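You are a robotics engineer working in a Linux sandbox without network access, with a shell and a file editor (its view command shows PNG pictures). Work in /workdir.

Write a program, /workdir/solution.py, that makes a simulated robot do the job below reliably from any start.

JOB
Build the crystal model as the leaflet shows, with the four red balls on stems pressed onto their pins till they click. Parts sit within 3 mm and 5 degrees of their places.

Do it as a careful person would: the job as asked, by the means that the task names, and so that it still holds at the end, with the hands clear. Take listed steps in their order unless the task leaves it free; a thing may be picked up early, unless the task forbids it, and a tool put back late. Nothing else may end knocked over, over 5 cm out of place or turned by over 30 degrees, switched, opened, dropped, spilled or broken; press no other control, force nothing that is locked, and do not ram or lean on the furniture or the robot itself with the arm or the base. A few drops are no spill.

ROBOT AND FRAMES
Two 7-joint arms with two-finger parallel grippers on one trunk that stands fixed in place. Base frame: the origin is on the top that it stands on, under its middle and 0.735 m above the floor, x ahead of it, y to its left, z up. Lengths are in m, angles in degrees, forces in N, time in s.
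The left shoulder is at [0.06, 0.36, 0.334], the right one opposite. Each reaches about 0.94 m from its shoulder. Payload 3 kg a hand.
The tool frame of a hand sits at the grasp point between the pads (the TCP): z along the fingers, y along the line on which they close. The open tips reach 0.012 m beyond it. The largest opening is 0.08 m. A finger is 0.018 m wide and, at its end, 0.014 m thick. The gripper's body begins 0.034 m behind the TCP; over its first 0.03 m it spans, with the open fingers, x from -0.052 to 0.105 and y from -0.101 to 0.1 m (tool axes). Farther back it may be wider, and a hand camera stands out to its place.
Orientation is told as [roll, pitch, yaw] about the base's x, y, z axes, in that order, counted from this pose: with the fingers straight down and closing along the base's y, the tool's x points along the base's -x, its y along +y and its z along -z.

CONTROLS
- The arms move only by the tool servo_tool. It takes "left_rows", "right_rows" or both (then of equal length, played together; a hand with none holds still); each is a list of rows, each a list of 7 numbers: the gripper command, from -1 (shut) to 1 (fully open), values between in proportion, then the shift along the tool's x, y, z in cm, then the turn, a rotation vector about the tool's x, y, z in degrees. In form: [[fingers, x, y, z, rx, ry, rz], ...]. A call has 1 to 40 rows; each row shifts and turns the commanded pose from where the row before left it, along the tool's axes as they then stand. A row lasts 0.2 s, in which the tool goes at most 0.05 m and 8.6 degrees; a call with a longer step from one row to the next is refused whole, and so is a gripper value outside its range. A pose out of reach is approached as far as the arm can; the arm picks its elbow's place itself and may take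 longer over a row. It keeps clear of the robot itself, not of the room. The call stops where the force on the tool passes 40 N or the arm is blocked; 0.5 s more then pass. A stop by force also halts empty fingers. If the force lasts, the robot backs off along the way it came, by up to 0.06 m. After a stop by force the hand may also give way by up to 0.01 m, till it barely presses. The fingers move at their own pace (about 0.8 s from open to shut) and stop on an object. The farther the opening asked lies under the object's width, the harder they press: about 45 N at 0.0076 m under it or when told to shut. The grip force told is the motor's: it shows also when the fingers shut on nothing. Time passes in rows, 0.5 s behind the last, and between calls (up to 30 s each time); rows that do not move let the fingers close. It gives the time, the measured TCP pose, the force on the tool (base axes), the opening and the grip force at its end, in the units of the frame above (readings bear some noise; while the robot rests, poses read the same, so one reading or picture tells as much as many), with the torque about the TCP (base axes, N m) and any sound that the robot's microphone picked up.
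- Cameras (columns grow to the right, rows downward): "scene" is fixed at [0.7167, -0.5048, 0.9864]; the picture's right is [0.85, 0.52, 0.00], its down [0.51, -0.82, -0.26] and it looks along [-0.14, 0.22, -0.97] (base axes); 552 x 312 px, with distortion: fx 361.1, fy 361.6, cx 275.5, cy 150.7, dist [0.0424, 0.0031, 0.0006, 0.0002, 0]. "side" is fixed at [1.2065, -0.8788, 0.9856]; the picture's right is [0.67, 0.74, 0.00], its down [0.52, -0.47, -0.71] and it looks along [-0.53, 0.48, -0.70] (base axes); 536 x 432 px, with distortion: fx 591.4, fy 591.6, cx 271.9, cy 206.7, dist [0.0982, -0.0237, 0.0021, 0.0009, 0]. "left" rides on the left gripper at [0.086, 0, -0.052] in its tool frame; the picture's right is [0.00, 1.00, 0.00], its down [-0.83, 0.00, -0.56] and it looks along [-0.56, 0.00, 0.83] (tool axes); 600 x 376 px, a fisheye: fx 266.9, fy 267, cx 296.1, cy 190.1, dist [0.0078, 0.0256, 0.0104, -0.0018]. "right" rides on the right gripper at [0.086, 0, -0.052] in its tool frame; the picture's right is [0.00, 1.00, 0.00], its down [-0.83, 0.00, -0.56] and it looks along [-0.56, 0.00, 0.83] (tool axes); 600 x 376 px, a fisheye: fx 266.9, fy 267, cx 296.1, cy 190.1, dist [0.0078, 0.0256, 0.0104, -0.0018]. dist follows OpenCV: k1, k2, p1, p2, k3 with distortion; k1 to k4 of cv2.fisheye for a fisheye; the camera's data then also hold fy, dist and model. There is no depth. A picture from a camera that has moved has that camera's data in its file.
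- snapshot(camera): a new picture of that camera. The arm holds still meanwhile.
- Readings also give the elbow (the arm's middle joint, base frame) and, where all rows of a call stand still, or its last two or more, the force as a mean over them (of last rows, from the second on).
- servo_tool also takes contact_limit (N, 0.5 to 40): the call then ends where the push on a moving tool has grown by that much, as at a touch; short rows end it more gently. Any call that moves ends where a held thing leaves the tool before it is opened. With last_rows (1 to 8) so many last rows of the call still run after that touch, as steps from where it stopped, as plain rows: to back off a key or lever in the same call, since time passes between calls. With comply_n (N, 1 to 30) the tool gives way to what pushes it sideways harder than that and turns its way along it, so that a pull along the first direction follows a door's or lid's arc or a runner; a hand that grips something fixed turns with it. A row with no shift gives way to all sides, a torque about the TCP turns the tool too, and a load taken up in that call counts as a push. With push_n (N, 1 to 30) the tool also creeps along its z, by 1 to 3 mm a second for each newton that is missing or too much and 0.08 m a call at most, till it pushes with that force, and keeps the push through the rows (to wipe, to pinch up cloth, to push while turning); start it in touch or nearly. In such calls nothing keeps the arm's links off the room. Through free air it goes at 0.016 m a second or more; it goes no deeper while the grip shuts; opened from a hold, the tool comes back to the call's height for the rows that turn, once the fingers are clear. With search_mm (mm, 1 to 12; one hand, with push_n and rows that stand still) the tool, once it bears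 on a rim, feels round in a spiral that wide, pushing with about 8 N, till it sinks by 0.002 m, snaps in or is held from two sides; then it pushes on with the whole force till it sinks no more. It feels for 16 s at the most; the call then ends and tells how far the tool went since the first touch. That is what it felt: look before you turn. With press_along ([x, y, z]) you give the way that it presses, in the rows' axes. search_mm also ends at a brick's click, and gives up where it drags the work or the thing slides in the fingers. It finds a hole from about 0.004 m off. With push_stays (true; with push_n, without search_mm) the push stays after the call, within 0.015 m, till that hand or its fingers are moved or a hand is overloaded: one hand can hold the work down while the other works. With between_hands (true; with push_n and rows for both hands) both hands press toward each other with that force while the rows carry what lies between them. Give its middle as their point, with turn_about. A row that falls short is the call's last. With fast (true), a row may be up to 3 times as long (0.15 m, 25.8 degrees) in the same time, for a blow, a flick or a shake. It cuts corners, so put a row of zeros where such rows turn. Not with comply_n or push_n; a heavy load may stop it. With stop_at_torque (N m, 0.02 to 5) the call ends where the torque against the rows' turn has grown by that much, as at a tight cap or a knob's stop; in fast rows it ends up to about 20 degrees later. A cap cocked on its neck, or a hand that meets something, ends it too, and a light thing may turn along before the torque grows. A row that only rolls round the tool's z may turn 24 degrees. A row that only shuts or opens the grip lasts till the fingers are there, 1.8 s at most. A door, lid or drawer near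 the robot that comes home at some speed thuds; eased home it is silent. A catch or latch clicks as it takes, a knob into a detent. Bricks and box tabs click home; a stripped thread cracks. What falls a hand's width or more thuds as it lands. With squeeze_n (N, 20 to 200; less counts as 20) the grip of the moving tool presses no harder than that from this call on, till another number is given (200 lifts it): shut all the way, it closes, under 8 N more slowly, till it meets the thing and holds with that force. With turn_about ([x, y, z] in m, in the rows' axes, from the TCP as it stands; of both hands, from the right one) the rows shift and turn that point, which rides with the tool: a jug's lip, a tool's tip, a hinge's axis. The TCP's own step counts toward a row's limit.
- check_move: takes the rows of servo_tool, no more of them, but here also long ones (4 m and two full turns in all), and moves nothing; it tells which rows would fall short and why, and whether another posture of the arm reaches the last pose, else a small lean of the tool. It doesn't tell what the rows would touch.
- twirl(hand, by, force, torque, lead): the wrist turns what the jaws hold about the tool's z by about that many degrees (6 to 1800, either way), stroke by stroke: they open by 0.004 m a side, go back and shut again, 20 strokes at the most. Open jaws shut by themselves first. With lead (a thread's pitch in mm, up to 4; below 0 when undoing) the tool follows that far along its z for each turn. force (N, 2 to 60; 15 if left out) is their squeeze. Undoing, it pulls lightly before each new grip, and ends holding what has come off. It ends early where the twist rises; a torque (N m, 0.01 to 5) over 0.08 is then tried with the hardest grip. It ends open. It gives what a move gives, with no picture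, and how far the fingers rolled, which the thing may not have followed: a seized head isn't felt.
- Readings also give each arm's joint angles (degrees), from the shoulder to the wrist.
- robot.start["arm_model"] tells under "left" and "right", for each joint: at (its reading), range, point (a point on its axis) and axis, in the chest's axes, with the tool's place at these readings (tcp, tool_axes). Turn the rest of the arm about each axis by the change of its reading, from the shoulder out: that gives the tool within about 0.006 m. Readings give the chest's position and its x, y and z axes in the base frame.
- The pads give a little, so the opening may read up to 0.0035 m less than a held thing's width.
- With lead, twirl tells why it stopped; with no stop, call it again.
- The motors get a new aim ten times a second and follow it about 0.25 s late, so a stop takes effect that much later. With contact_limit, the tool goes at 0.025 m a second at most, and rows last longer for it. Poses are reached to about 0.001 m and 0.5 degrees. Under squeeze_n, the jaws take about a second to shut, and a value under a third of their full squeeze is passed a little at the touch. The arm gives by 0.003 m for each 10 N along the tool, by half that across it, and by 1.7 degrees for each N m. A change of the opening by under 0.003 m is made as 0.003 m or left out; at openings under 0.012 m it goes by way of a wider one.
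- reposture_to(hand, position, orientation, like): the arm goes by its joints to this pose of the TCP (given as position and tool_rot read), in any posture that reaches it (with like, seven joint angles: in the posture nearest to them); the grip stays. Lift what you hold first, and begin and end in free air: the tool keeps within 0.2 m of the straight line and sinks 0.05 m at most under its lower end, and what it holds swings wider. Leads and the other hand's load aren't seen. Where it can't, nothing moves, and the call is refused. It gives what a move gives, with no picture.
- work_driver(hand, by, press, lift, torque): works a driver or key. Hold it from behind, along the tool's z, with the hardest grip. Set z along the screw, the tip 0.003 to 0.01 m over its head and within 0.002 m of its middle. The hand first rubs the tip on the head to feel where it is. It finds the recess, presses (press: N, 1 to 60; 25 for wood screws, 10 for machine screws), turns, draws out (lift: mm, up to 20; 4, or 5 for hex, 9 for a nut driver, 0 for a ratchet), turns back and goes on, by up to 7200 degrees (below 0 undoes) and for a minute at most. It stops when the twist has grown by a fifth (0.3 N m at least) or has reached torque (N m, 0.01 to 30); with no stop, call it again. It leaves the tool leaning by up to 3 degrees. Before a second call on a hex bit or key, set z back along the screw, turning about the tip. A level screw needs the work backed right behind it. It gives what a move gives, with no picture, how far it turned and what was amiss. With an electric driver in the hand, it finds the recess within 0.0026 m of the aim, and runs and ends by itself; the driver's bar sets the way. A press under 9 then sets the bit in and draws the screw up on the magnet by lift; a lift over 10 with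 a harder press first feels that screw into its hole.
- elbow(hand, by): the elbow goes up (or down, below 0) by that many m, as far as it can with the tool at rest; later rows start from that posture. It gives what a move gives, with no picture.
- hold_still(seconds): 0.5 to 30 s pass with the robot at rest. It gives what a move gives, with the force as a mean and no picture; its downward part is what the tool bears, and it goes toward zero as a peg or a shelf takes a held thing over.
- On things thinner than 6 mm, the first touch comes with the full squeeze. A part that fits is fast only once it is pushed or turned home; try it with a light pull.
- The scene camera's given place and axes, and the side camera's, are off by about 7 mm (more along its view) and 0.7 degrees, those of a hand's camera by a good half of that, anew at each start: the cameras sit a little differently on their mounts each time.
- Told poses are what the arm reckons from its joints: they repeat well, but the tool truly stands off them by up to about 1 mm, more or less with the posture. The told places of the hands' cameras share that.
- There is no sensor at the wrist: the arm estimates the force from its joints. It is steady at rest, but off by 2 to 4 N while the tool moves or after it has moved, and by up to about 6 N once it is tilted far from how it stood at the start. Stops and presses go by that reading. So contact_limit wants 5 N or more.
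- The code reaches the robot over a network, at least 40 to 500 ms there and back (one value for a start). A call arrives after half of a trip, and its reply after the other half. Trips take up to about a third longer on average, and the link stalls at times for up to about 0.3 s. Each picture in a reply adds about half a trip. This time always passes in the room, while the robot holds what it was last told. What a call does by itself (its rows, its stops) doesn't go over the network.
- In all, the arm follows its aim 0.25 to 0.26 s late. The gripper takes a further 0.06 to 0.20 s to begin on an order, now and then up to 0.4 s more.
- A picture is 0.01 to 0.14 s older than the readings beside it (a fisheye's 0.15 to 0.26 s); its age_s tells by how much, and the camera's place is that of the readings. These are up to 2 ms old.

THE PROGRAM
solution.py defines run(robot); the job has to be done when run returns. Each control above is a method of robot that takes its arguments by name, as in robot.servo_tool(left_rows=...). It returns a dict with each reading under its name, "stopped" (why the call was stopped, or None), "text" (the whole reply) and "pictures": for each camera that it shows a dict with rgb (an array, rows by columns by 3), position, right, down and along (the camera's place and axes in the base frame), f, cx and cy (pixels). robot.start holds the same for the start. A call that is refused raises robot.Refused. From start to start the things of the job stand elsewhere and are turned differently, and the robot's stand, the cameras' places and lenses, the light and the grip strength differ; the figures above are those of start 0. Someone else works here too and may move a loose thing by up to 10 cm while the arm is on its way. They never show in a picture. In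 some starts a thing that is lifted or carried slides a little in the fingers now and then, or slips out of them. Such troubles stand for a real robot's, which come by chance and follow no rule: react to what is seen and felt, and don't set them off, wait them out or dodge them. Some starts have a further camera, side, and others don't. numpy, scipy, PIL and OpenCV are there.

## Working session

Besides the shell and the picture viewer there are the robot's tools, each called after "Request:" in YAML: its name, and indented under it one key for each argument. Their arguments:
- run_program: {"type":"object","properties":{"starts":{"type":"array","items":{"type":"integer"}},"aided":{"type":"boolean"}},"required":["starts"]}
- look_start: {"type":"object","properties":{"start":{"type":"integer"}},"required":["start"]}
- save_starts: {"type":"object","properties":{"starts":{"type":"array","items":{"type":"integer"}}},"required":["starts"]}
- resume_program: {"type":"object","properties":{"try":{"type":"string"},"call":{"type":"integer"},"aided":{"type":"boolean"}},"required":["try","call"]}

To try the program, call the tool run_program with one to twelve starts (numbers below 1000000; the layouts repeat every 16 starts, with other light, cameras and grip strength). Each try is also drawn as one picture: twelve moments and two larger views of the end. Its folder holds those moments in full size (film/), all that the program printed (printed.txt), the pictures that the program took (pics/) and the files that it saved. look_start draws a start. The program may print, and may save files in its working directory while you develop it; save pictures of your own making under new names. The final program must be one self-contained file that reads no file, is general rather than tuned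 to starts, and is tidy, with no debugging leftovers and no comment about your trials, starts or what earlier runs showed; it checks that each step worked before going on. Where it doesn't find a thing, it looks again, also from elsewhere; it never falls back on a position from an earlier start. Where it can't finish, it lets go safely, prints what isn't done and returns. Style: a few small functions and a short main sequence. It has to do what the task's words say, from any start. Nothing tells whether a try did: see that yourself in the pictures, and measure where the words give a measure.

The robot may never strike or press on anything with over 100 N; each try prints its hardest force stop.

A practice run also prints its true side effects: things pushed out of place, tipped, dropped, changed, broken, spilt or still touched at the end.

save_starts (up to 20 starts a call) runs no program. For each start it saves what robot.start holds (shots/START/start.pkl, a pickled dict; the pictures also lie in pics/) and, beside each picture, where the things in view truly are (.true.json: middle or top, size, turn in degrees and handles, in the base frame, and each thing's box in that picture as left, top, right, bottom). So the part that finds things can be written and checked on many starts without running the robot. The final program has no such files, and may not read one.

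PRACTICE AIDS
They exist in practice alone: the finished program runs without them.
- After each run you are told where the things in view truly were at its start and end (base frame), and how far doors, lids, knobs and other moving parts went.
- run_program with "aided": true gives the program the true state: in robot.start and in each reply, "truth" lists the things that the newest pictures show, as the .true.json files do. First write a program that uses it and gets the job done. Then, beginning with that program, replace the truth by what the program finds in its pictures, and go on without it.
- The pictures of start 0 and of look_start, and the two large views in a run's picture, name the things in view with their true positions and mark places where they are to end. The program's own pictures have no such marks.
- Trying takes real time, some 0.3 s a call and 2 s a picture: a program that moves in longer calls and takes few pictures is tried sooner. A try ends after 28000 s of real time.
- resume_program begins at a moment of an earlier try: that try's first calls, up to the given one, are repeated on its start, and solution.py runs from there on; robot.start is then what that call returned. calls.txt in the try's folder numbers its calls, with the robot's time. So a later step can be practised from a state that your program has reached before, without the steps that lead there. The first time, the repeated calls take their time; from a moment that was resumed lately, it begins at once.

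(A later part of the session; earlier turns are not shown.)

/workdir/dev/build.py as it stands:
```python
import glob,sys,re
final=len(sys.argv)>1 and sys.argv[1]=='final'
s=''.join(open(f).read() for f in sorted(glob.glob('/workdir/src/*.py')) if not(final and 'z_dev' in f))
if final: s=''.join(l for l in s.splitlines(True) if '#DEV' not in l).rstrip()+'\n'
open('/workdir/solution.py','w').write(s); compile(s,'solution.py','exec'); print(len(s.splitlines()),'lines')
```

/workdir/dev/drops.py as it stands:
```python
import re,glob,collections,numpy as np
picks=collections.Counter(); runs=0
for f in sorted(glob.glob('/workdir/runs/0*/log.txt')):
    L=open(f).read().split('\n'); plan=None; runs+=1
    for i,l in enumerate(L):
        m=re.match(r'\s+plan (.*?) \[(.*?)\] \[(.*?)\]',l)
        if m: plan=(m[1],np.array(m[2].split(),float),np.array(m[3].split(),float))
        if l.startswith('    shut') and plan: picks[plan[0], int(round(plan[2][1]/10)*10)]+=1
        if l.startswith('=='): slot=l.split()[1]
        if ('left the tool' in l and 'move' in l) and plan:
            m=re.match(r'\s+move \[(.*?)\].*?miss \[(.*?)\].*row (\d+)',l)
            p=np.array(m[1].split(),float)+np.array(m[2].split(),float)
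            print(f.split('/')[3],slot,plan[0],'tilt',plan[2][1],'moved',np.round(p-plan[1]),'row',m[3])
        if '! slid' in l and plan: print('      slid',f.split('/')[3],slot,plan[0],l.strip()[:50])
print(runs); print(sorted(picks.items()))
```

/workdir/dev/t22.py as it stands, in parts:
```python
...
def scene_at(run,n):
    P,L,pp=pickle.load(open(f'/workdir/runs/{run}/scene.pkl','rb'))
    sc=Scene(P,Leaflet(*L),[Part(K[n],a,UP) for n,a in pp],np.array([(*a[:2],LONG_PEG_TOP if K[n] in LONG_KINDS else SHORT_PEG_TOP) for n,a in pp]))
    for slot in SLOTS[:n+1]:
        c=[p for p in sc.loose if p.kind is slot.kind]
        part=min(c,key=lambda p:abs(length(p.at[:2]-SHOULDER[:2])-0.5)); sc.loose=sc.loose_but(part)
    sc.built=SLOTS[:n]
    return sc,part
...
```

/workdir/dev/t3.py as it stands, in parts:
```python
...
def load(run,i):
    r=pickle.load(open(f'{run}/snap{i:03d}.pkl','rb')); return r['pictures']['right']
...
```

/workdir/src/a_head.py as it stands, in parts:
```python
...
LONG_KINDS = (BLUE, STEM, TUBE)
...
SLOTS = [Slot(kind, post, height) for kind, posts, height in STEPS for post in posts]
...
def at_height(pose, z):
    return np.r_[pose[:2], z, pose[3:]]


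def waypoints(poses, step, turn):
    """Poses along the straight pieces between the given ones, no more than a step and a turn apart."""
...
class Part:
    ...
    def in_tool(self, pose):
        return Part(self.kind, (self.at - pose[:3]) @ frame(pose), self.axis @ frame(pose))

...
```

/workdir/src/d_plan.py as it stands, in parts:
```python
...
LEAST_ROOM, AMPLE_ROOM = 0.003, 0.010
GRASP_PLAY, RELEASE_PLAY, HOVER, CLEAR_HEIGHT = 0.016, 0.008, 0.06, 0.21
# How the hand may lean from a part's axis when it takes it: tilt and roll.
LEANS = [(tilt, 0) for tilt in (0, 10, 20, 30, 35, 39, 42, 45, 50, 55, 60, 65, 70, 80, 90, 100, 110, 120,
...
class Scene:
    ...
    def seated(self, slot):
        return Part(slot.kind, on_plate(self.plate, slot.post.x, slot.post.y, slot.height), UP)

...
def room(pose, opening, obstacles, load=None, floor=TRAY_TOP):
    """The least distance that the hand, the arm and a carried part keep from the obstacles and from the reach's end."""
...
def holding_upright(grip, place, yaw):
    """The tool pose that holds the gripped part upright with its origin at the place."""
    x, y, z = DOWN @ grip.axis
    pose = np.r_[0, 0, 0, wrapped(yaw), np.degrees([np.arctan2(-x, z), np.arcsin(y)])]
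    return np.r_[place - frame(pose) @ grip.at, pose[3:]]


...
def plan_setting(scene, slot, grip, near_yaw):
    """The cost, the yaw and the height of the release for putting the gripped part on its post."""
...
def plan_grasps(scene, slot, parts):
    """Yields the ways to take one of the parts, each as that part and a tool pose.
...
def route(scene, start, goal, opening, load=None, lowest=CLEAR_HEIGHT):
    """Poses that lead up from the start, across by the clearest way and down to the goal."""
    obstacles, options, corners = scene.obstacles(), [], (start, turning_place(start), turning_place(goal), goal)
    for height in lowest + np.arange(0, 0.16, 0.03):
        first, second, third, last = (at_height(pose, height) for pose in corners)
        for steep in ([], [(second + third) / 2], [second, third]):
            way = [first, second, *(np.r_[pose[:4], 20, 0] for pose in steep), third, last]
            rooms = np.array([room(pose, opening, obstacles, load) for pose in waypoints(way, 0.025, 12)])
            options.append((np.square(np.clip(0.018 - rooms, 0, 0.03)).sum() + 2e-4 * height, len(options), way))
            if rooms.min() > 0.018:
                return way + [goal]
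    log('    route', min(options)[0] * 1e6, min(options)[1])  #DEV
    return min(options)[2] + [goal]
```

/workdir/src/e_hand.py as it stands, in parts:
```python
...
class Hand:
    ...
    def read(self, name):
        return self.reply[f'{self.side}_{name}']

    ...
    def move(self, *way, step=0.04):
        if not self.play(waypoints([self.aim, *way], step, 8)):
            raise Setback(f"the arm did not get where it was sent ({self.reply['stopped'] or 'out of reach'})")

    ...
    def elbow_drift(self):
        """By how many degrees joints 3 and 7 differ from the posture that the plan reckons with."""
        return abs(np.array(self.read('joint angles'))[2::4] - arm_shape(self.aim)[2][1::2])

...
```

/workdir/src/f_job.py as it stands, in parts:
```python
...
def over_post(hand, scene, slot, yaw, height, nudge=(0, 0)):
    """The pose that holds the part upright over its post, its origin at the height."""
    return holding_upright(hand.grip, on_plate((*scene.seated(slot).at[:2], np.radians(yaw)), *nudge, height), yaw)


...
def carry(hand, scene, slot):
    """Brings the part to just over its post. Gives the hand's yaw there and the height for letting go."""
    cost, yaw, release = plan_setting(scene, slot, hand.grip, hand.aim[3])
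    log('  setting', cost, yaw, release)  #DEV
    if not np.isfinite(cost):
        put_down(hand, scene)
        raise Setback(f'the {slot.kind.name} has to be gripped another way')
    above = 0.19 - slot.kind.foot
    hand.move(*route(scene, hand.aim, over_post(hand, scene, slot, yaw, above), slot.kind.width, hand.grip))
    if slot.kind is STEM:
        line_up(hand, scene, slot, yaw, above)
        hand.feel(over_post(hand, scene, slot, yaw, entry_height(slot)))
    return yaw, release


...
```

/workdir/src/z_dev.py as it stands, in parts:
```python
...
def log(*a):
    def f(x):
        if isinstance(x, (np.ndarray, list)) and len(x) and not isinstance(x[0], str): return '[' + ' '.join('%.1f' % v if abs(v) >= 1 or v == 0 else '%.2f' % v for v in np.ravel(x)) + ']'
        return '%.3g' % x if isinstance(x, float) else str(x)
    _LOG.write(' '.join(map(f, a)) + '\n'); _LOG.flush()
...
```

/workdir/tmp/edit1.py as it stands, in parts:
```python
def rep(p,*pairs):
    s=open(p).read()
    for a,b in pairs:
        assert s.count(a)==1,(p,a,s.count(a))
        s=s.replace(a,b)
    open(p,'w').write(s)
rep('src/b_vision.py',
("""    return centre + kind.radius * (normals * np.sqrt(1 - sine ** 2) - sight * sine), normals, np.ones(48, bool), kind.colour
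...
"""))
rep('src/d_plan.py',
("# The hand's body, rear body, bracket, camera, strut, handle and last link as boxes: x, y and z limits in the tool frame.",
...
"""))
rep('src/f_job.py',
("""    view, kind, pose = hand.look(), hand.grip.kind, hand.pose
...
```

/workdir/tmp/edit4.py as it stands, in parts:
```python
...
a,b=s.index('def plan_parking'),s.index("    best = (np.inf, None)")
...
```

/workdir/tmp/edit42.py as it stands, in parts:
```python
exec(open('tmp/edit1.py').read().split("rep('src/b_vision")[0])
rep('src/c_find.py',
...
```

```bash
cd /workdir && python3 dev/drops.py; for s in 154 157; do echo == $s; grep -n -A22 '^== 18' runs/030_start$s/log.txt | cut -c1-330; done; grep -n -A18 '^== 18' runs/027_start143/log.txt | cut -c1-330
```

```text
010_start15 10 spacer tube tilt 0.0 moved [149.  79. 160.] row 4
011_start22 4 green ball tilt 0.0 moved [-0. -0. 61.] row 3
011_start31 2 green ball tilt 0.0 moved [-0.  1. 60.] row 3
014_start47 1 green ball tilt -0.0 moved [ -1.   0. 164.] row 4
      slid 014_start47 5 blue ball ! slid [-0.77 0.50 -11.2] 0.359 0.739
014_start48 16 green ball tilt -0.0 moved [-154.   30.  184.] row 9
014_start57 1 green ball tilt -0.0 moved [-1. -0. 60.] row 3
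015_start58 1 green ball tilt -0.0 moved [ -1.   0. 180.] row 4
015_start58 17 green ball tilt 30.0 moved [-42.  -3. 184.] row 6
015_start61 1 green ball tilt -0.0 moved [ -1.   1. 184.] row 5
      slid 015_start65 10 spacer tube ! slid [-0.13 0.56 -11.2] 0.469 0.641
      slid 015_start69 11 spacer tube ! slid [0.71 1.6 -7.1] 0.5 0.797
015_start74 0 red ball tilt -0.0 moved [-216.  -14.  141.] row 7
015_start74 0 red ball tilt -0.0 moved [-216.  -14.  186.] row 1
015_start74 6 red ball on a stem tilt -0.0 moved [ 1.  1. 28.] row 7
      slid 016_start102 2 green ball ! slid [-0.68 -0.58 -19.5] 0.02 0.656
016_start102 2 green ball tilt -0.0 moved [-118.   65.  170.] row 5
016_start106 2 green ball tilt -0.0 moved [-16.  17. 184.] row 6
      slid 016_start108 13 spacer tube ! slid [2.2 -0.08 -5.0] 0.431 0.5
016_start108 13 spacer tube tilt 0.63 moved [-44.  40. 246.] row 5
020_start114 5 blue ball tilt 30.0 moved [ 0.  0. 60.] row 3
020_start115 17 green ball tilt 30.0 moved [-5.  0. 35.] row 8
020_start119 2 green ball tilt -0.0 moved [ -1.   0. 182.] row 5
020_start119 5 blue ball tilt 30.0 moved [-0.  0. 60.] row 3
      slid 020_start122 4 green ball ! slid [0.24 0.38 -10.7] 0.0938 0.812
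021_start114 16 green ball tilt 10.0 moved [ -1.   1. 179.] row 4
      slid 021_start119 4 green ball ! slid [-0.06 0.97 -19.7] 0.111 0.781
021_start119 4 green ball tilt -0.0 moved [-190.  -71.  153.] row 8
022_start100 5 spacer tube tilt 10.0 moved [394.  52. 156.] row 28
022_start114 1 green ball tilt -0.0 moved [  0.   2. 182.] row 5
022_start114 3 green ball tilt -0.0 moved [  1.   2. 164.] row 4
022_start114 5 blue ball tilt -13.5 moved [-2.  3. 68.] row 3
023_start106 1 green ball tilt -0.0 moved [-0. -1. 60.] row 3
023_start106 5 blue ball tilt 29.0 moved [ 15.   2. 223.] row 5
      slid 023_start108 9 spacer tube ! slid [0.52 -0.13 -10.4] 0.453 0.516
      slid 023_start108 9 spacer tube ! slid [0.39 0.95 -16.7] 0.438 0.656
024_start127 3 green ball tilt -0.0 moved [ -2.  -0. 166.] row 4
024_start130 2 green ball tilt -0.0 moved [-88.  61. 183.] row 9
024_start130 17 green ball tilt 42.0 moved [-33.  -4. 214.] row 5
024_start131 3 green ball tilt -0.0 moved [-1.  0. 60.] row 3
      slid 024_start131 10 spacer tube ! slid [0.53 0.57 -14.9] 0.475 0.688
024_start132 18 green ball tilt 30.0 moved [-205.   15.  214.] row 13
      slid 024_start133 13 spacer tube ! slid [-1.3 0.08 -4.8] 0.575 0.8
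      slid 024_start134 12 spacer tube ! slid [0.78 0.77 -9.4] 0.438 0.766
024_start135 4 green ball tilt -0.0 moved [-0. -1. 61.] row 3
024_start135 18 green ball tilt 35.0 moved [-5. -1. 31.] row 8
027_start136 2 green ball tilt -0.0 moved [-1.  1. 60.] row 3
027_start136 4 green ball tilt 2.9 moved [ -5.  -1. 212.] row 6
027_start136 9 red ball on a stem tilt -25.6 moved [ 1.  0. 32.] row 6
027_start137 3 green ball tilt -0.0 moved [-1.  0. 60.] row 3
027_start143 1 green ball tilt -0.0 moved [  0.  -0. 171.] row 4
      slid 027_start143 10 spacer tube ! slid [0.24 0.68 -10.9] 0.328 0.688
027_start143 18 green ball tilt 42.0 moved [-72.  -1. 213.] row 6
030_start154 18 green ball tilt 30.0 moved [-31.  -0. 214.] row 5
      slid 030_start155 4 green ball ! slid [-0.22 -0.58 -9.2] 0.154 0.781
030_start157 18 green ball tilt 20.0 moved [-251.  134.  183.] row 18
030_start160 16 green ball tilt -0.0 moved [-1.  1. 60.] row 3
134
[(('blue ball', -20), 1), (('blue ball', -10), 1), (('blue ball', 0), 3), (('blue ball', 10), 18), (('blue ball', 20), 47), (('blue ball', 30), 74), (('blue ball', 40), 2), (('blue ball', 50), 2), (('green ball', -30), 1), (('green ball', -10), 1), (('green ball', 0), 582), (('green ball', 10), 104), (('green ball', 20), 35), (('green ball', 30), 59), (('green ball', 40), 72), (('red ball', 0), 212), (('red ball on a stem', -30), 1), (('red ball on a stem', -10), 1), (('red ball on a stem', 0), 325), (('red ball on a stem', 10), 1), (('red ball on a stem', 20), 3), (('red ball on a stem', 30), 7), (('red ball on a stem', 40), 3), (('red ball on a stem', 50), 170), (('spacer tube', -10), 1), (('spacer tube', 0), 112), (('spacer tube', 10), 80), (('spacer tube', 20), 58), (('spacer tube', 30), 48), (('spacer tube', 40), 111), (('spacer tube', 50),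 11), (('spacer tube', 60), 25), (('spacer tube', 70), 5)]
== 154
355:== 18 green ball Post(x=0.055, y=0.055, tip=0.17) t 694
356-  plan green ball [916.7 -364.1 27.0] [149.7 30.0 0.00] short 0 cost 8.68 room 6.61 
357-    drift [3.2 0.65]
358-    hover [-0.36 -0.79 -0.00] share 0.625 q [-0.60 68.0 3.2 54.5 -31.5 35.0 -127.3]
359-      #59 hover
360-    shut [-0.38 -0.33 -0.44] [0.80 0.10 -0.10] drift [2.5 0.92]
361-    grip [-0.39 0.11 0.14] axis [0.17 -0.11 0.10] share 0.648 gap 39.4
362-      #60 grip
363-  setting 0.359 60.1 0.151
364-    move [604.6 -184.0 209.3] [60.1 30.1 0.11] miss [281.5 -180.4 31.3] [89.6 -0.01 -0.20] stopped in row 5 (right hand): the held thing left the tool; thud [0.50 -0.10 0.80] [-1.2 45.3 3.8 72.7 -28.7 39.1 -130.0]
365-  ! setback: Setback the green ball is not in the fingers
366-    elbow [68.7 38.2] [27.2 6.4] 4
367-    elbow [27.2 6.4] [1.1 0.51] 1.6
368-plate [549.9 -238.9] -0.027 0.458
369-leaflet 611 [0.59 -0.11 -0.00] [0.05 -0.86 0.50] -0.178 0.218 0.301
370-    filled 0.224
371-   green ball [1097.0 -404.1 16.7] [-0.47 0.36 0.81]
372-   tube [465.0 -69.0 80.0] [0.95] 0.245
373-  ! survey 18 1 False
374-  ! setback: Setback no green ball is where the hand can take it
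375-    elbow [68.6 38.4] [26.8 6.5] 3.9
376-    elbow [26.8 6.5] [0.90 0.21] 1.7
377-plate [549.8 -238.9] -0.00174 0.45
== 157
352:== 18 green ball Post(x=0.055, y=0.055, tip=0.17) t 778
353-  plan green ball [907.3 -374.1 27.0] [164.0 20.0 -0.00] short 0 cost 6.94 room 7.3 
354-    elbow [6.7 5.1] [0.70 0.39] 1.1
355-    drift [2.8 1.0]
356-    hover [-0.97 -0.36 -0.00] share 0.547 q [-1.8 68.0 2.8 52.4 -11.5 41.0 -158.1]
357-      #59 hover
358-    shut [-0.09 0.56 -0.24] [0.0 1.5 1.0] drift [2.5 1.5]
359-    grip [-0.00 0.65 -0.35] axis [0.26 -0.03 0.09] share 0.745 gap 39.9
360-      #60 grip
361-  setting 0.416 60 0.151
362-    move [605.8 -185.3 208.7] [60.0 19.8 0.28] miss [50.5 -55.2 1.0] [30.4 -0.13 -0.37] stopped in row 18 (right hand): the held thing left the tool thud [1.7 -2.0 0.60] [28.8 21.6 -14.0 108.7 -16.7 56.6 -64.9]
363-    move [656.3 -240.5 209.7] [90.4 19.7 -0.09] miss [-0.10 0.20 0.0] [-0.03 -0.10 0.09] None thud, thud [0.50 -0.80 0.90] [28.8 21.6 -13.9 108.7 -16.7 56.6 -64.9]
364-  ! setback: Setback the green ball is not in the fingers
365-    elbow [15.3 3.5] [0.10 0.02] 1.5
366-    elbow [68.3 35.9] [27.1 6.6] 4.2
367-    elbow [27.1 6.6] [1.2 0.26] 1.9
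368-plate [550.3 -239.7] 0.0332 0.445
369-leaflet 494 [0.50 -0.11 0.0] [-0.01 -0.87 0.49] -0.205 0.183 0.303
370-    filled 0.201
371-  ! survey 18 0 False
372-  ! setback: Setback no green ball is where the hand can take it
373-    elbow [68.2 38.5] [27.0 6.6] 4.2
374-    elbow [27.0 6.6] [0.90 0.37] 1.9
400:== 18 green ball Post(x=0.055, y=0.055, tip=0.17) t 840
401-  plan green ball [957.1 -345.1 27.0] [181.0 42.0 0.00] short 9.02 cost 25 room 5.33 
402-    elbow [5.8 53.1] [0.90 10.4] 2.3
403-    elbow [0.90 10.4] [0.50 4.1] 1.3
404-    elbow [0.50 4.1] [0.80 2.0] 1
405-    drift [6.5 8.4]
406-    redrift [0.70 0.88] [-0.22 -0.55 -0.16]
407-    hover [-1.5 0.45 -0.00] share 0.656 q [0.50 73.3 0.70 52.9 -1.5 11.8 -179.1]
408-      #61 hover
409-    shut [3.2 0.58 7.8] [1.5 -3.2 -0.30] drift [1.0 1.4]
410-    grip [3.2 0.24 7.5] axis [0.21 -1.1 0.19] share 0.766 gap 39.8
411-      #62 grip
412-  setting 0.484 60.1 0.151
413-    move [608.2 -177.1 212.3] [60.1 43.1 0.28] miss [276.4 -168.8 27.6] [120.7 -0.91 -0.43] stopped in row 6 (right hand): the held thing left the tool; thud [-0.70 -4.9 0.60] [0.80 41.7 0.20 87.8 -0.20 8.3 -179.7]
414-    move [884.6 -345.9 239.9] [180.8 42.2 -0.15] miss [0.10 0.10 0.10] [-0.00 -0.10 -0.00] None thud, thud [-0.30 -4.9 -0.40] [0.80 41.7 0.20 87.7 -0.20 8.5 -179.7]
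415-  ! setback: Setback the green ball is not in the fingers
416-    elbow [25.3 6.0] [1.1 0.34] 1.8
417-    elbow [68.4 36.9] [27.3 6.4] 4.1
418-    elbow [27.3 6.4] [0.90 0.44] 1.8
```

```bash
cd /workdir && cat > dev/rolls.py <<'E'
import re,glob,numpy as np
np.set_printoptions(suppress=True,linewidth=200)
for f in sorted(glob.glob('/workdir/runs/0*/log.txt')):
    L=open(f).read().split('\n'); plan=None; known=[]
    for i,l in enumerate(L):
        m=re.match(r'\s+plan (.*?) \[(.*?)\] \[(.*?)\]',l)
        if m: plan=(m[1],np.array(m[2].split(),float),np.array(m[3].split(),float))
        m=re.match(r'   green ball \[(.*?)\]',l)
        if m and plan is None: known.append(np.array(m[1].split(),float))
        if l.startswith('=='): slot=l.split()[1]
        if ('left the tool' in l and 'move' in l) and plan and plan[0]=='green ball':
            m=re.match(r'\s+move \[(.*?)\].*?miss \[(.*?)\].*row (\d+)',l)
            p=np.array(m[1].split(),float)+np.array(m[2].split(),float)
            seen=[]
            for k in L[i:]:
                m2=re.match(r'   green ball \[(.*?)\] \[(.*?)\]',k)
                if m2: seen.append((np.array(m2[1].split(),float),np.array(m2[2].split(),float)))
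                if '! survey' in k: break
            new=[(c.round(),a[2]) for c,a in seen if min(np.linalg.norm(c-k) for k in known)>4 or a[2]<0.97]
            out=open(f.replace('log.txt','printed.txt')).read()
            print(f.split('/')[3],slot,'from',plan[1].round(),'at',p.round(),'->',[(c.tolist(),a,round(np.linalg.norm((c-p)[:2]))) for c,a in new],'FAIL' if 'Not done' in out else '')
E
python3 dev/rolls.py; grep -B3 -A8 '! slid' runs/016_start102/log.txt runs/021_start119/log.txt runs/020_start122/log.txt runs/030_start155/log.txt -h | cut -c1-250
```

```text
011_start22 4 from [ 792. -273.   27.] at [ 792. -274.   88.] -> [] FAIL
011_start31 2 from [ 742. -370.   27.] at [ 742. -369.   87.] -> [] FAIL
014_start47 1 from [ 733. -298.   27.] at [ 732. -298.  191.] -> [] 
014_start48 16 from [ 830. -240.   27.] at [ 675. -210.  211.] -> [([737.0, -238.0, 27.0], np.float64(1.0), 68)] 
014_start57 1 from [ 717. -323.   27.] at [ 715. -324.   87.] -> [] 
015_start58 1 from [ 698. -300.   27.] at [ 697. -300.  207.] -> [([730.0, -343.0, 26.0], np.float64(1.0), 54)] 
015_start58 17 from [ 914. -293.   27.] at [ 873. -296.  211.] -> [([857.0, -351.0, 28.0], np.float64(0.47), 57)] 
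015_start61 1 from [ 688. -310.   27.] at [ 687. -309.  210.] -> [([582.0, -387.0, 18.0], np.float64(1.0), 131)] 
016_start102 2 from [ 726. -250.   27.] at [ 607. -184.  197.] -> [] 
016_start106 2 from [ 773. -371.   27.] at [ 757. -354.  210.] -> [] 
020_start115 17 from [ 916. -204.   27.] at [ 911. -203.   62.] -> [] 
020_start119 2 from [ 722. -222.   27.] at [ 721. -222.  209.] -> [([757.0, -277.0, 27.0], np.float64(1.0), 66)] FAIL
021_start114 16 from [ 860. -268.   27.] at [ 859. -267.  206.] -> [] 
021_start119 4 from [ 794. -225.   27.] at [ 604. -296.  180.] -> [] 
022_start114 1 from [ 715. -338.   27.] at [ 715. -335.  209.] -> [([672.0, -300.0, 20.0], np.float64(0.98), 56)] FAIL
022_start114 3 from [ 788. -267.   27.] at [ 788. -265.  191.] -> [([760.0, -334.0, 27.0], np.float64(1.0), 74), ([672.0, -300.0, 20.0], np.float64(0.98), 122)] FAIL
023_start106 1 from [ 698. -301.   27.] at [ 698. -302.   87.] -> [([750.0, -338.0, 26.0], np.float64(1.0), 63)] FAIL
024_start127 3 from [ 805. -289.   27.] at [ 804. -290.  193.] -> [] 
024_start130 2 from [ 716. -262.   27.] at [ 628. -202.  210.] -> [([662.0, -240.0, 20.0], np.float64(0.46), 51)] FAIL
024_start130 17 from [ 932. -264.   27.] at [ 900. -269.  241.] -> [] FAIL
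024_start131 3 from [ 703. -284.   27.] at [ 701. -284.   87.] -> [] 
024_start132 18 from [ 922. -340.   27.] at [ 716. -325.  241.] -> [([661.0, -320.0, 18.0], np.float64(1.0), 56)] 
024_start135 4 from [ 794. -224.   27.] at [ 794. -225.   88.] -> [] FAIL
024_start135 18 from [ 939. -228.   27.] at [ 934. -229.   58.] -> [([948.0, -228.0, 25.0], np.float64(1.0), 14)] FAIL
027_start136 2 from [ 708. -290.   27.] at [ 707. -289.   87.] -> [([699.0, -284.0, 28.0], np.float64(0.81), 10)] 
027_start136 4 from [ 699. -284.   28.] at [ 695. -285.  240.] -> [([660.0, -254.0, 24.0], np.float64(0.96), 46)] 
027_start137 3 from [ 790. -319.   27.] at [ 789. -319.   87.] -> [([783.0, -311.0, 28.0], np.float64(0.82), 10)] 
027_start143 1 from [ 733. -297.   27.] at [ 734. -297.  198.] -> [([781.0, -338.0, 27.0], np.float64(1.0), 62)] FAIL
027_start143 18 from [ 957. -345.   27.] at [ 885. -346.  240.] -> [] FAIL
030_start154 18 from [ 917. -364.   27.] at [ 886. -364.  241.] -> [([1097.0, -404.0, 17.0], np.float64(0.81), 215)] FAIL
030_start157 18 from [ 907. -374.   27.] at [ 656. -240.  210.] -> [] FAIL
030_start160 16 from [ 830. -241.   27.] at [ 829. -241.   87.] -> [([825.0, -235.0, 28.0], np.float64(0.89), 7)] 
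    hover [0.46 1.5 0.00] share 0.781 q [10.5 40.1 -1.3 97.7 1.3 42.2 -15.7]
      #7 hover
    shut [0.37 -0.28 -0.01] [-0.40 0.60 3.0]
  ! slid [-0.68 -0.58 -19.5] 0.02 0.656
    grip [1.3 -0.32 19.5] axis [0.20 -0.05 -0.00] share 0.656 gap 37.6
      #8 grip
  setting 2.72 60 0.127
    grip [2.0 -0.00 19.1] axis [0.17 0.05 0.00] share 0.609 gap 37.6
      #9 grip
    plate [0.09 -0.09] 0.11 share 0.834
    miss [0.59 0.37 -12.5] [-0.10 -0.30 0.37]
    move [606.7 -184.0 147.1] [60.0 -0.10 0.47] miss [0.41 -0.27 49.5] [0.10 -0.10 0.33] stopped in row 5 (right hand): the held thing left the tool; thud [0.60 1.0 2.6] [11.1 14.6 6.7 120.8 -1.4 45.0 -41.5]
--
    hover [-0.26 0.29 -0.01] share 0.766 q [10.5 52.9 0.10 74.1 -0.10 52.9 -29.8]
      #13 hover
    shut [-0.01 0.03 -0.09] [-1.3 -1.3 0.30]
  ! slid [-0.06 0.97 -19.7] 0.111 0.781
    grip [-0.59 0.68 19.7] axis [0.10 -0.10 0.00] share 0.781 gap 37.3
      #14 grip
  setting 2.66 59.9 0.127
    grip [-0.86 0.48 19.5] axis [-0.46 0.06 -0.00] share 0.75 gap 37.3
      #15 grip
    plate [0.06 0.23] -0.0503 share 0.841
    miss [-0.60 0.50 -12.2] [-0.08 -0.16 -0.56]
    move [604.1 -295.8 147.5] [59.9 0.04 -0.36] miss [0.00 -0.30 32.5] [0.18 -0.04 0.06] stopped in row 8 (right hand): the held thing left the tool; thud [-1.7 -0.20 1.5] [3.8 12.2 2.9 127.4 -1.2 40.2 -52.5]
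--
    hover [-0.15 0.34 -0.00] share 0.75 q [-0.10 35.4 -1.1 106.3 1.3 38.3 -46.2]
      #13 hover
    shut [-0.12 0.03 -0.60] [0.60 -0.30 0.10]
  ! slid [0.24 0.38 -10.7] 0.0938 0.812
    grip [-0.60 0.11 10.1] axis [0.06 -0.25 0.00] share 0.812 gap 39.9
      #14 grip
  setting 2.95 60.2 0.137
    grip [-0.41 0.27 10.3] axis [0.06 0.02 0.00] share 0.781 gap 39.9
      #15 grip
    plate [0.49 0.34] -0.11 share 0.774
    miss [0.55 0.46 -11.9] [0.05 0.02 -0.07]
    down to 138 of 137 [0.20 -0.30 1.9]
--
    hover [0.29 0.98 0.00] share 0.703 q [4.2 50.1 -1.0 79.1 0.80 50.7 -45.2]
      #14 hover
    shut [0.02 -0.09 -0.10] [0.10 -0.10 -0.40] drift [0.30 0.66]
  ! slid [-0.22 -0.58 -9.2] 0.154 0.781
    grip [0.64 -0.25 9.1] axis [0.19 -0.21 0.00] share 0.781 gap 40
      #15 grip
  setting 2.93 59.9 0.137
    grip [0.61 -0.13 9.2] axis [-0.25 -0.12 -0.00] share 0.859 gap 40
      #16 grip
    plate [-0.20 0.03] 0.0802 share 0.893
    miss [0.39 -0.63 -12.2] [0.21 -0.08 -0.36]
    down to 138 of 137 [-0.70 -1.5 1.2]
```

```bash
cd /workdir && cat dev/t22.py | head -40; ls dev
```

```text
exec(open('/workdir/dev/lib.py').read())
_LOG=open('/dev/null','w')
import multiprocessing as mp
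K={k.name:k for k in(GREEN,RED,BLUE,STEM,TUBE)}
T0=[]
EXTRA=[(t,0) for t in (120,130,140,150,160,-20,-30,-45,-60,-75,-90,-105,-120)]
def scene_at(run,n):
    P,L,pp=pickle.load(open(f'/workdir/runs/{run}/scene.pkl','rb'))
    sc=Scene(P,Leaflet(*L),[Part(K[n],a,UP) for n,a in pp],np.array([(*a[:2],LONG_PEG_TOP if K[n] in LONG_KINDS else SHORT_PEG_TOP) for n,a in pp]))
    for slot in SLOTS[:n+1]:
        c=[p for p in sc.loose if p.kind is slot.kind]
        part=min(c,key=lambda p:abs(length(p.at[:2]-SHOULDER[:2])-0.5)); sc.loose=sc.loose_but(part)
    sc.built=SLOTS[:n]
    return sc,part
def feasible(sc,part):
    ob=sc.obstacles(part)
    for p in [part]+([part.flipped()] if part.kind is not STEM else []):
        for c,pose in sorted(grasp_options(p),key=lambda o:-o[0]):
            if grasp_room(pose,p,ob)>=LEAST_ROOM: return True
    return False
def one(seed):
    global TILTS
    r=np.random.default_rng(seed); n=r.choice([5,5,6,7,8,9,10,11,12,13])
    sc,src=scene_at('020_start%d'%r.integers(112,124),n); kind=src.kind
    ob=sc.obstacles()
    while True:
        xy=src.at[:2]+r.normal(0,0.05,2)+(r.random()<0.3)*r.random()*(sc.plate[:2]-src.at[:2])
        a=r.uniform(0,2*np.pi); ax=unit(np.array([np.cos(a),np.sin(a),{STEM:0.13,BLUE:0.24,TUBE:0}[kind]]))
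        tray=length(sc.pegs[:,:2]-xy).min()<0.045
        part=Part(kind,np.zeros(3),ax); part.at=np.r_[xy,0]-part.middle(); part.at[2]+=TRAY_TOP*tray-part.lowest()
        s=part.spheres()
        if xy[1]>-0.43 and (length(s[:,None,:3]-ob[:,:3])-s[:,3:]-ob[:,3]).min()>-0.002 and not on_leaflet(sc.leaflet,part.middle()) and abs(xy-sc.plate[:2]).max()>0.09: break
    standing=list(sc.loose); out=[]
    for extra in (0,):
        TILTS=T0+EXTRA*extra
        for clear in (0,1):
            sc.loose=[] if clear else standing
            out.append(feasible(sc,part))
    return kind.name,out,np.round(xy*1000)
if __name__=='__main__':
anom.py
build.py
cam0.py
common.py
drop_test.py
drops.py
e1.py
e2.py
e3.py
e4.py
e5.py
h5.py
lib.py
lowgrip.py
lying.py
m1.py
m2.py
m3.py
mont.py
park_test.py
resume_stem.py
rolls.py
shifts.py
slip_test.py
stats.py
t1.py
t10.py
t11.py
t12.py
t13.py
t14.py
t15.py
t16.py
t17.py
t2.py
t20.py
t21.py
t22.py
t23.py
t24.py
t25.py
t26.py
t27.py
t28.py
t29.py
t2b.py
t3.py
t30.py
t31.py
t32.py
t33.py
t34.py
t35.py
t36.py
t37.py
t4.py
t5.py
t6.py
t7.py
t8.py
t9.py
topple_test.py
```

```bash
cd /workdir && cat > dev/t38.py <<'E'
exec(open('/workdir/dev/t22.py').read().split("def feasible")[0])
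def low_way(scene, start, goal, load):
    obstacles, out = scene.obstacles(), start[0] - scene.plate[0]
    tried=[]
    for distance in np.arange(0.16, abs(out), 0.02):
        near = np.r_[scene.plate[0] + np.copysign(distance, out), scene.plate[1], start[2], goal[3], 0, 0]
        rooms=[room(pose, load.kind.width, obstacles, load) for pose in waypoints([start, near], 0.025, 12)]
        tried.append((round(distance*1000),round(1000*rooms[0]),round(1000*min(rooms[1:])),int(np.argmin(rooms[1:]))+1))
        if min(rooms[1:])>0.015: return near,tried
    return None,tried
def one(a):
    run,n=a
    sc,src=scene_at(run,n); slot=SLOTS[n]
    part,pose=next(plan_grasps(sc,slot,[src])); grip=part.in_tool(pose)
    cost,yaw,rel=plan_setting(sc,slot,grip,pose[3])
    goal=holding_upright(grip,np.r_[sc.seated(slot).at[:2],0.19-slot.kind.foot],yaw); start=at_height(pose,pose[2]+0.06)
    near,tried=low_way(sc,start,goal,grip)
    old=route(sc,start,goal,slot.kind.width,grip); new=route(sc,start if near is None else near,goal,slot.kind.width,grip)
    high=lambda w: sum(p[2]>0.12 for p in waypoints(w,0.04,8))
    return run,n,(start*[1e3,1e3,1e3,1,1,1]).round(),round(yaw),near is not None and round(near[0]*1000),tried[-2:],'high rows',high([start]+old),round(old[0][2],2),high([start if near is None else near]+new),round(new[0][2],2)
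if __name__=='__main__':
    with mp.Pool() as p:
        for r in p.map(one,[(f'030_start{s}',n) for s in range(152,164) for n in (2,4,15,16,17,18)]): print(*r)
E
time python3 dev/t38.py
```

```text
030_start152 2 [ 722. -360.   87.   45.   -0.    0.] 60 False [(160, 23, 11, 5)] high rows 12 0.21 12 0.21
030_start152 4 [ 792. -346.   87.   46.   -0.    0.] 60 730 [(160, 48, 11, 6), (180, 48, 29, 5)] high rows 11 0.21 10 0.21
030_start152 15 [ 849. -261.   87.   52.   -0.    0.] 60 730 [(160, 13, 8, 6), (180, 13, 25, 5)] high rows 15 0.21 13 0.21
030_start152 16 [ 863. -332.   87.  137.   10.    0.] 60 730 [(160, 28, 8, 8), (180, 28, 25, 8)] high rows 18 0.21 13 0.21
030_start152 17 [ 920. -247.   87.  172.   30.    0.] 60 730 [(160, 22, 8, 12), (180, 22, 25, 12)] high rows 24 0.21 10 0.21
030_start152 18 [ 934. -318.   87.  168.   35.   -0.] 60 730 [(160, 21, 8, 12), (180, 21, 25, 12)] high rows 23 0.21 11 0.21
030_start153 2 [ 721. -397.   87.   42.   -0.    0.] 60 False [(160, 47, 11, 7)] high rows 13 0.21 13 0.21
030_start153 4 [ 794. -392.   87.   42.   -0.    0.] 60 730 [(160, 47, 11, 7), (180, 47, 29, 7)] high rows 11 0.21 10 0.21
030_start153 15 [ 861. -315.   87.  123.   10.    0.] 60 730 [(160, 22, 8, 7), (180, 22, 25, 7)] high rows 16 0.21 13 0.21
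030_start153 16 [ 865. -387.   87.  133.   10.    0.] 60 730 [(160, 26, 8, 9), (180, 26, 25, 9)] high rows 18 0.21 13 0.21
030_start153 17 [ 930. -309.   88.  153.   39.   -0.] 60 730 [(160, 19, 8, 12), (180, 19, 24, 1)] high rows 22 0.24 12 0.24
030_start153 18 [ 938. -383.   87.  179.   35.    0.] 60 730 [(160, 23, 8, 13), (180, 23, 25, 13)] high rows 24 0.21 11 0.21
030_start154 2 [ 698. -300.   87.   50.   -0.    0.] 60 False [] high rows 10 0.21 10 0.21
030_start154 4 [ 770. -297.   87.   50.   -0.    0.] 60 730 [(160, 43, 12, 4), (180, 43, 29, 3)] high rows 11 0.21 10 0.21
030_start154 15 [ 844. -367.   87.   45.   -0.    0.] 60 730 [(160, 24, 8, 8), (180, 24, 25, 7)] high rows 16 0.21 13 0.21
030_start154 16 [ 842. -295.   87.   50.   -0.    0.] 60 730 [(160, 24, 8, 6), (180, 24, 25, 5)] high rows 15 0.21 13 0.21
030_start154 17 [ 913. -361.   90.  135.   30.    0.] 60 730 [(160, 14, 8, 10), (180, 14, 19, 1)] high rows 20 0.24 11 0.24
030_start154 18 [ 914. -292.   87.  155.   30.    0.] 60 730 [(160, 23, 8, 11), (180, 23, 25, 11)] high rows 21 0.21 10 0.21
030_start155 2 [ 720. -327.   87.   48.   -0.    0.] 60 False [(160, 21, 11, 4)] high rows 11 0.21 11 0.21
030_start155 4 [ 792. -316.   87.   48.   -0.    0.] 60 730 [(160, 46, 11, 5), (180, 46, 29, 4)] high rows 11 0.21 10 0.21
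030_start155 15 [ 853. -235.   87.  129.   10.   -0.] 60 730 [(160, 22, 8, 7), (180, 22, 25, 7)] high rows 17 0.21 13 0.21
030_start155 16 [ 863. -306.   87.  139.   10.    0.] 60 730 [(160, 27, 8, 8), (180, 27, 25, 8)] high rows 18 0.21 13 0.21
030_start155 17 [ 922. -224.   89.  174.   30.    0.] 60 730 [(160, 17, 8, 12), (180, 17, 23, 1)] high rows 25 0.24 11 0.24
030_start155 18 [ 935. -296.   87.  169.   35.   -0.] 60 730 [(160, 20, 8, 13), (180, 20, 25, 13)] high rows 23 0.21 11 0.21
030_start156 2 [ 743. -246.   87.   25.   -0.    0.] 60 730 [(160, 31, 11, 3), (180, 31, 29, 3)] high rows 11 0.21 10 0.21
030_start156 4 [ 811. -270.   87.   37.   -0.    0.] 60 730 [(160, 41, 11, 5), (180, 41, 29, 4)] high rows 11 0.21 10 0.21
030_start156 15 [ 854. -363.   87.   30.   -0.    0.] 60 730 [(160, 14, 8, 8), (180, 14, 25, 7)] high rows 16 0.21 13 0.21
030_start156 16 [ 878. -295.   87.  155.   10.    0.] 60 730 [(160, 16, 8, 9), (180, 16, 25, 9)] high rows 20 0.21 13 0.21
030_start156 17 [ 922. -388.   87.  178.   35.   -0.] 60 730 [(160, 38, 8, 13), (180, 38, 25, 13)] high rows 24 0.21 11 0.21
030_start156 18 [ 944. -320.   88.  183.   42.    0.] 60 730 [(160, 24, 8, 14), (180, 24, 25, 14)] high rows 27 0.24 13 0.24
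030_start157 2 [ 691. -383.   87.   43.   -0.    0.] 60 False [] high rows 12 0.21 12 0.21
030_start157 4 [ 763. -380.   87.   43.   -0.    0.] 60 730 [(160, 46, 11, 6), (180, 46, 29, 6)] high rows 11 0.21 10 0.21
030_start157 15 [ 832. -305.   87.   49.   -0.    0.] 60 730 [(160, 34, 8, 6), (180, 34, 25, 5)] high rows 15 0.21 13 0.21
030_start157 16 [ 835. -377.   87.   44.   -0.    0.] 60 730 [(160, 33, 8, 8), (180, 33, 25, 7)] high rows 15 0.21 13 0.21
030_start157 17 [ 903. -301.   89.  154.   20.    0.] 60 730 [(160, 17, 8, 10), (180, 17, 23, 1)] high rows 22 0.24 11 0.24
030_start157 18 [ 907. -374.   87.  164.   20.   -0.] 60 730 [(160, 20, 8, 11), (180, 20, 25, 11)] high rows 22 0.21 10 0.21
030_start158 2 [ 743. -362.   87.   45.   -0.    0.] 60 730 [(160, 42, 11, 6), (180, 42, 29, 5)] high rows 12 0.21 10 0.21
030_start158 4 [ 811. -338.   87.   47.   -0.    0.] 60 730 [(160, 50, 11, 6), (180, 50, 29, 6)] high rows 11 0.21 10 0.21
030_start158 15 [ 855. -246.   87.  143.   10.   -0.] 60 730 [(160, 29, 8, 8), (180, 29, 25, 8)] high rows 19 0.21 13 0.21
030_start158 16 [ 879. -314.   87.  153.   10.   -0.] 60 730 [(160, 17, 8, 9), (180, 17, 25, 9)] high rows 20 0.21 13 0.21
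030_start158 17 [ 920. -222.   89.  174.   30.    0.] 60 730 [(160, 18, 8, 13), (180, 18, 24, 1)] high rows 25 0.24 11 0.24
030_start158 18 [ 944. -291.   88.  184.   42.    0.] 60 730 [(160, 22, 8, 14), (180, 22, 25, 14)] high rows 27 0.24 13 0.24
030_start159 2 [ 742. -370.   87.   44.   -0.    0.] 60 731 [(160, 45, 12, 6), (180, 45, 29, 6)] high rows 12 0.21 10 0.21
030_start159 4 [ 814. -362.   87.   45.   -0.    0.] 60 731 [(160, 47, 12, 7), (180, 47, 29, 6)] high rows 11 0.21 10 0.21
030_start159 15 [ 878. -283.   87.  155.   10.    0.] 60 731 [(160, 16, 8, 9), (180, 16, 25, 1)] high rows 20 0.21 13 0.21
030_start159 16 [ 886. -354.   87.  180.   10.    0.] 60 731 [(160, 16, 8, 11), (180, 16, 25, 11)] high rows 24 0.21 13 0.21
030_start159 17 [ 942. -273.   91.  170.   42.    0.] 60 731 [(160, 18, 8, 13), (180, 18, 25, 13)] high rows 25 0.24 13 0.24
030_start159 18 [ 950. -347.   91.  181.   42.    0.] 60 731 [(160, 20, 8, 14), (180, 20, 25, 14)] high rows 27 0.24 13 0.24
030_start160 2 [ 685. -247.   87.   10.   -0.    0.] 60 False [] high rows 13 0.21 13 0.21
030_start160 4 [ 758. -244.   87.   39.   -0.    0.] 60 730 [(160, 47, 11, 2), (180, 47, 29, 2)] high rows 11 0.21 10 0.21
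030_start160 15 [ 833. -313.   87.   48.   -0.    0.] 60 730 [(160, 34, 8, 6), (180, 34, 25, 6)] high rows 15 0.21 13 0.21
030_start160 16 [ 830. -241.   87.   39.   -0.    0.] 60 730 [(160, 29, 8, 5), (180, 29, 25, 5)] high rows 15 0.21 13 0.21
030_start160 17 [ 905. -311.   87.  153.   20.   -0.] 60 730 [(160, 16, 8, 10), (180, 16, 22, 1)] high rows 21 0.21 10 0.21
030_start160 18 [ 902. -239.   87.  173.   20.    0.] 60 730 [(160, 17, 8, 12), (180, 17, 24, 1)] high rows 24 0.21 10 0.21
030_start161 2 [ 686. -300.   87.   35.   -0.    0.] 60 False [] high rows 10 0.21 10 0.21
030_start161 4 [ 758. -299.   87.   50.   -0.    0.] 60 731 [(160, 43, 11, 4), (180, 43, 29, 3)] high rows 10 0.21 10 0.21
030_start161 15 [ 831. -369.   87.   44.   -0.    0.] 60 731 [(160, 37, 7, 8), (180, 37, 25, 7)] high rows 16 0.21 13 0.21
030_start161 16 [ 830. -297.   87.   50.   -0.    0.] 60 731 [(160, 36, 7, 6), (180, 36, 25, 5)] high rows 15 0.21 13 0.21
030_start161 17 [ 904. -368.   87.  149.   20.   -0.] 60 731 [(160, 18, 7, 10), (180, 18, 25, 1)] high rows 21 0.21 10 0.21
030_start161 18 [ 902. -296.   87.  154.   20.   -0.] 60 731 [(160, 17, 7, 10), (180, 17, 23, 1)] high rows 21 0.21 10 0.21
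030_start162 2 [ 716. -263.   87.   38.   -0.    0.] 60 False [(160, 24, 11, 2)] high rows 10 0.21 10 0.21
030_start162 4 [ 788. -264.   87.   52.   -0.    0.] 60 730 [(160, 42, 11, 4), (180, 42, 29, 3)] high rows 11 0.21 10 0.21
030_start162 15 [ 859. -337.   87.  122.   10.    0.] 60 730 [(160, 24, 7, 8), (180, 24, 25, 7)] high rows 16 0.21 13 0.21
030_start162 16 [ 860. -265.   87.  127.   10.    0.] 60 730 [(160, 19, 7, 7), (180, 19, 25, 7)] high rows 17 0.21 13 0.21
030_start162 17 [ 924. -338.   92.  181.   30.    0.] 60 730 [(160, 29, 8, 13), (180, 29, 25, 13)] high rows 26 0.24 11 0.24
030_start162 18 [ 933. -266.   87.  171.   35.   -0.] 60 730 [(160, 19, 7, 13), (180, 19, 25, 13)] high rows 23 0.21 11 0.21
030_start163 2 [ 700. -212.   87.   43.   -0.    0.] 60 False [] high rows 9 0.21 9 0.21
030_start163 4 [ 772. -209.   87.   42.   -0.    0.] 60 730 [(160, 46, 12, 3), (180, 46, 29, 3)] high rows 11 0.21 10 0.21
030_start163 15 [ 847. -278.   87.   51.   -0.    0.] 60 730 [(160, 17, 8, 6), (180, 17, 25, 5)] high rows 15 0.21 13 0.21
030_start163 16 [ 844. -207.   87.  131.   10.    0.] 60 730 [(160, 25, 8, 7), (180, 25, 25, 7)] high rows 16 0.21 13 0.21
030_start163 17 [ 913. -276.   93.  186.   20.   -0.] 60 730 [(160, 14, 8, 13), (180, 14, 22, 1)] high rows 26 0.24 11 0.24
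030_start163 18 [ 916. -204.   87.  175.   30.    0.] 60 730 [(160, 19, 8, 13), (180, 19, 25, 1)] high rows 24 0.21 10 0.21
real	0m45.788s
user	1m27.543s
sys	0m0.119s
```

```bash
cd /workdir && python3 - <<'E'
exec(open('tmp/edit1.py').read().split("rep('src/b_vision")[0])
rep('src/d_plan.py',
("GRASP_PLAY, RELEASE_PLAY, HOVER, CLEAR_HEIGHT = 0.016, 0.008, 0.06, 0.21\n",
 "GRASP_PLAY, RELEASE_PLAY, HOVER, CLEAR_HEIGHT, BESIDE_MODEL = 0.016, 0.008, 0.06, 0.21, 0.185\n"),
("""    return min(options)[2] + [goal]
""","""    return min(options)[2] + [goal]


def carrying_route(scene, start, goal, load):
    \"\"\"The route to a post. A ball rises only beside the model, if there is room, as it rolls far after a high fall.\"\"\"
    obstacles, width, out = scene.obstacles(), load.kind.width, start[0] - scene.plate[0]
    if load.kind not in LONG_KINDS and abs(out) > BESIDE_MODEL:
        beside = np.r_[scene.plate[0] + np.copysign(BESIDE_MODEL, out), scene.plate[1], start[2], goal[3], 0, 0]
        if all(room(pose, width, obstacles, load) > 0.015 for pose in waypoints([start, beside], 0.025, 12)[1:]):
            log('    low')  #DEV
            return [beside, *route(scene, beside, goal, width, load)]
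    return route(scene, start, goal, width, load)
"""))
rep('src/f_job.py',
("    hand.move(*route(scene, hand.aim, over_post(hand, scene, slot, yaw, above), slot.kind.width, hand.grip))\n",
 "    hand.move(*carrying_route(scene, hand.aim, over_post(hand, scene, slot, yaw, above), hand.grip))\n    log('    carried', hand.elbow_drift())  #DEV\n"))
E
python3 dev/build.py; grep -n -B1 -A3 '^== 1[67]' runs/030_start159/log.txt | head; grep -c . runs/030_start159/calls.txt; sed -n '335,365p' runs/030_start159/calls.txt | cut -c1-120
```

```text
1453 lines
319-    filled 0.828
320:== 16 green ball Post(x=-0.055, y=-0.055, tip=0.17) t 605
321-  plan green ball [885.7 -354.3 27.0] [180.4 10.0 0.0] short 0 cost 5.02 room 8.36 
322-    route 49.3 0
323-    elbow [5.5 2.3] [2.8 1.2] 0.9
--
337-    filled 0.734
338:== 17 green ball Post(x=0.055, y=-0.055, tip=0.17) t 638
339-  plan green ball [950.2 -274.7 27.0] [170.5 42.0 0.0] short 9.02 cost 25.9 room 4.73 
340-    elbow [12.6 7.0] [1.6 0.76] 1.1
397
335 605.0 s servo_tool
336 605.1 s snapshot
337 610.8 s servo_tool
338 611.7 s reposture_to
339 611.8 s check_move
340 614.2 s servo_tool
341 614.3 s snapshot
342 615.6 s servo_tool
343 618.2 s servo_tool
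344 619.7 s servo_tool
345 621.9 s servo_tool
346 623.1 s servo_tool
347 623.1 s snapshot
348 630.4 s servo_tool
349 630.4 s snapshot
350 632.3 s servo_tool
351 635.2 s servo_tool
352 636.6 s servo_tool
353 638.0 s servo_tool
354 638.0 s snapshot
355 644.6 s servo_tool
356 645.7 s reposture_to
357 645.7 s check_move
358 648.3 s servo_tool
359 649.4 s reposture_to
360 649.5 s snapshot
361 650.7 s servo_tool
362 653.1 s servo_tool
363 654.7 s servo_tool
364 656.8 s servo_tool
365 658.0 s servo_tool
```

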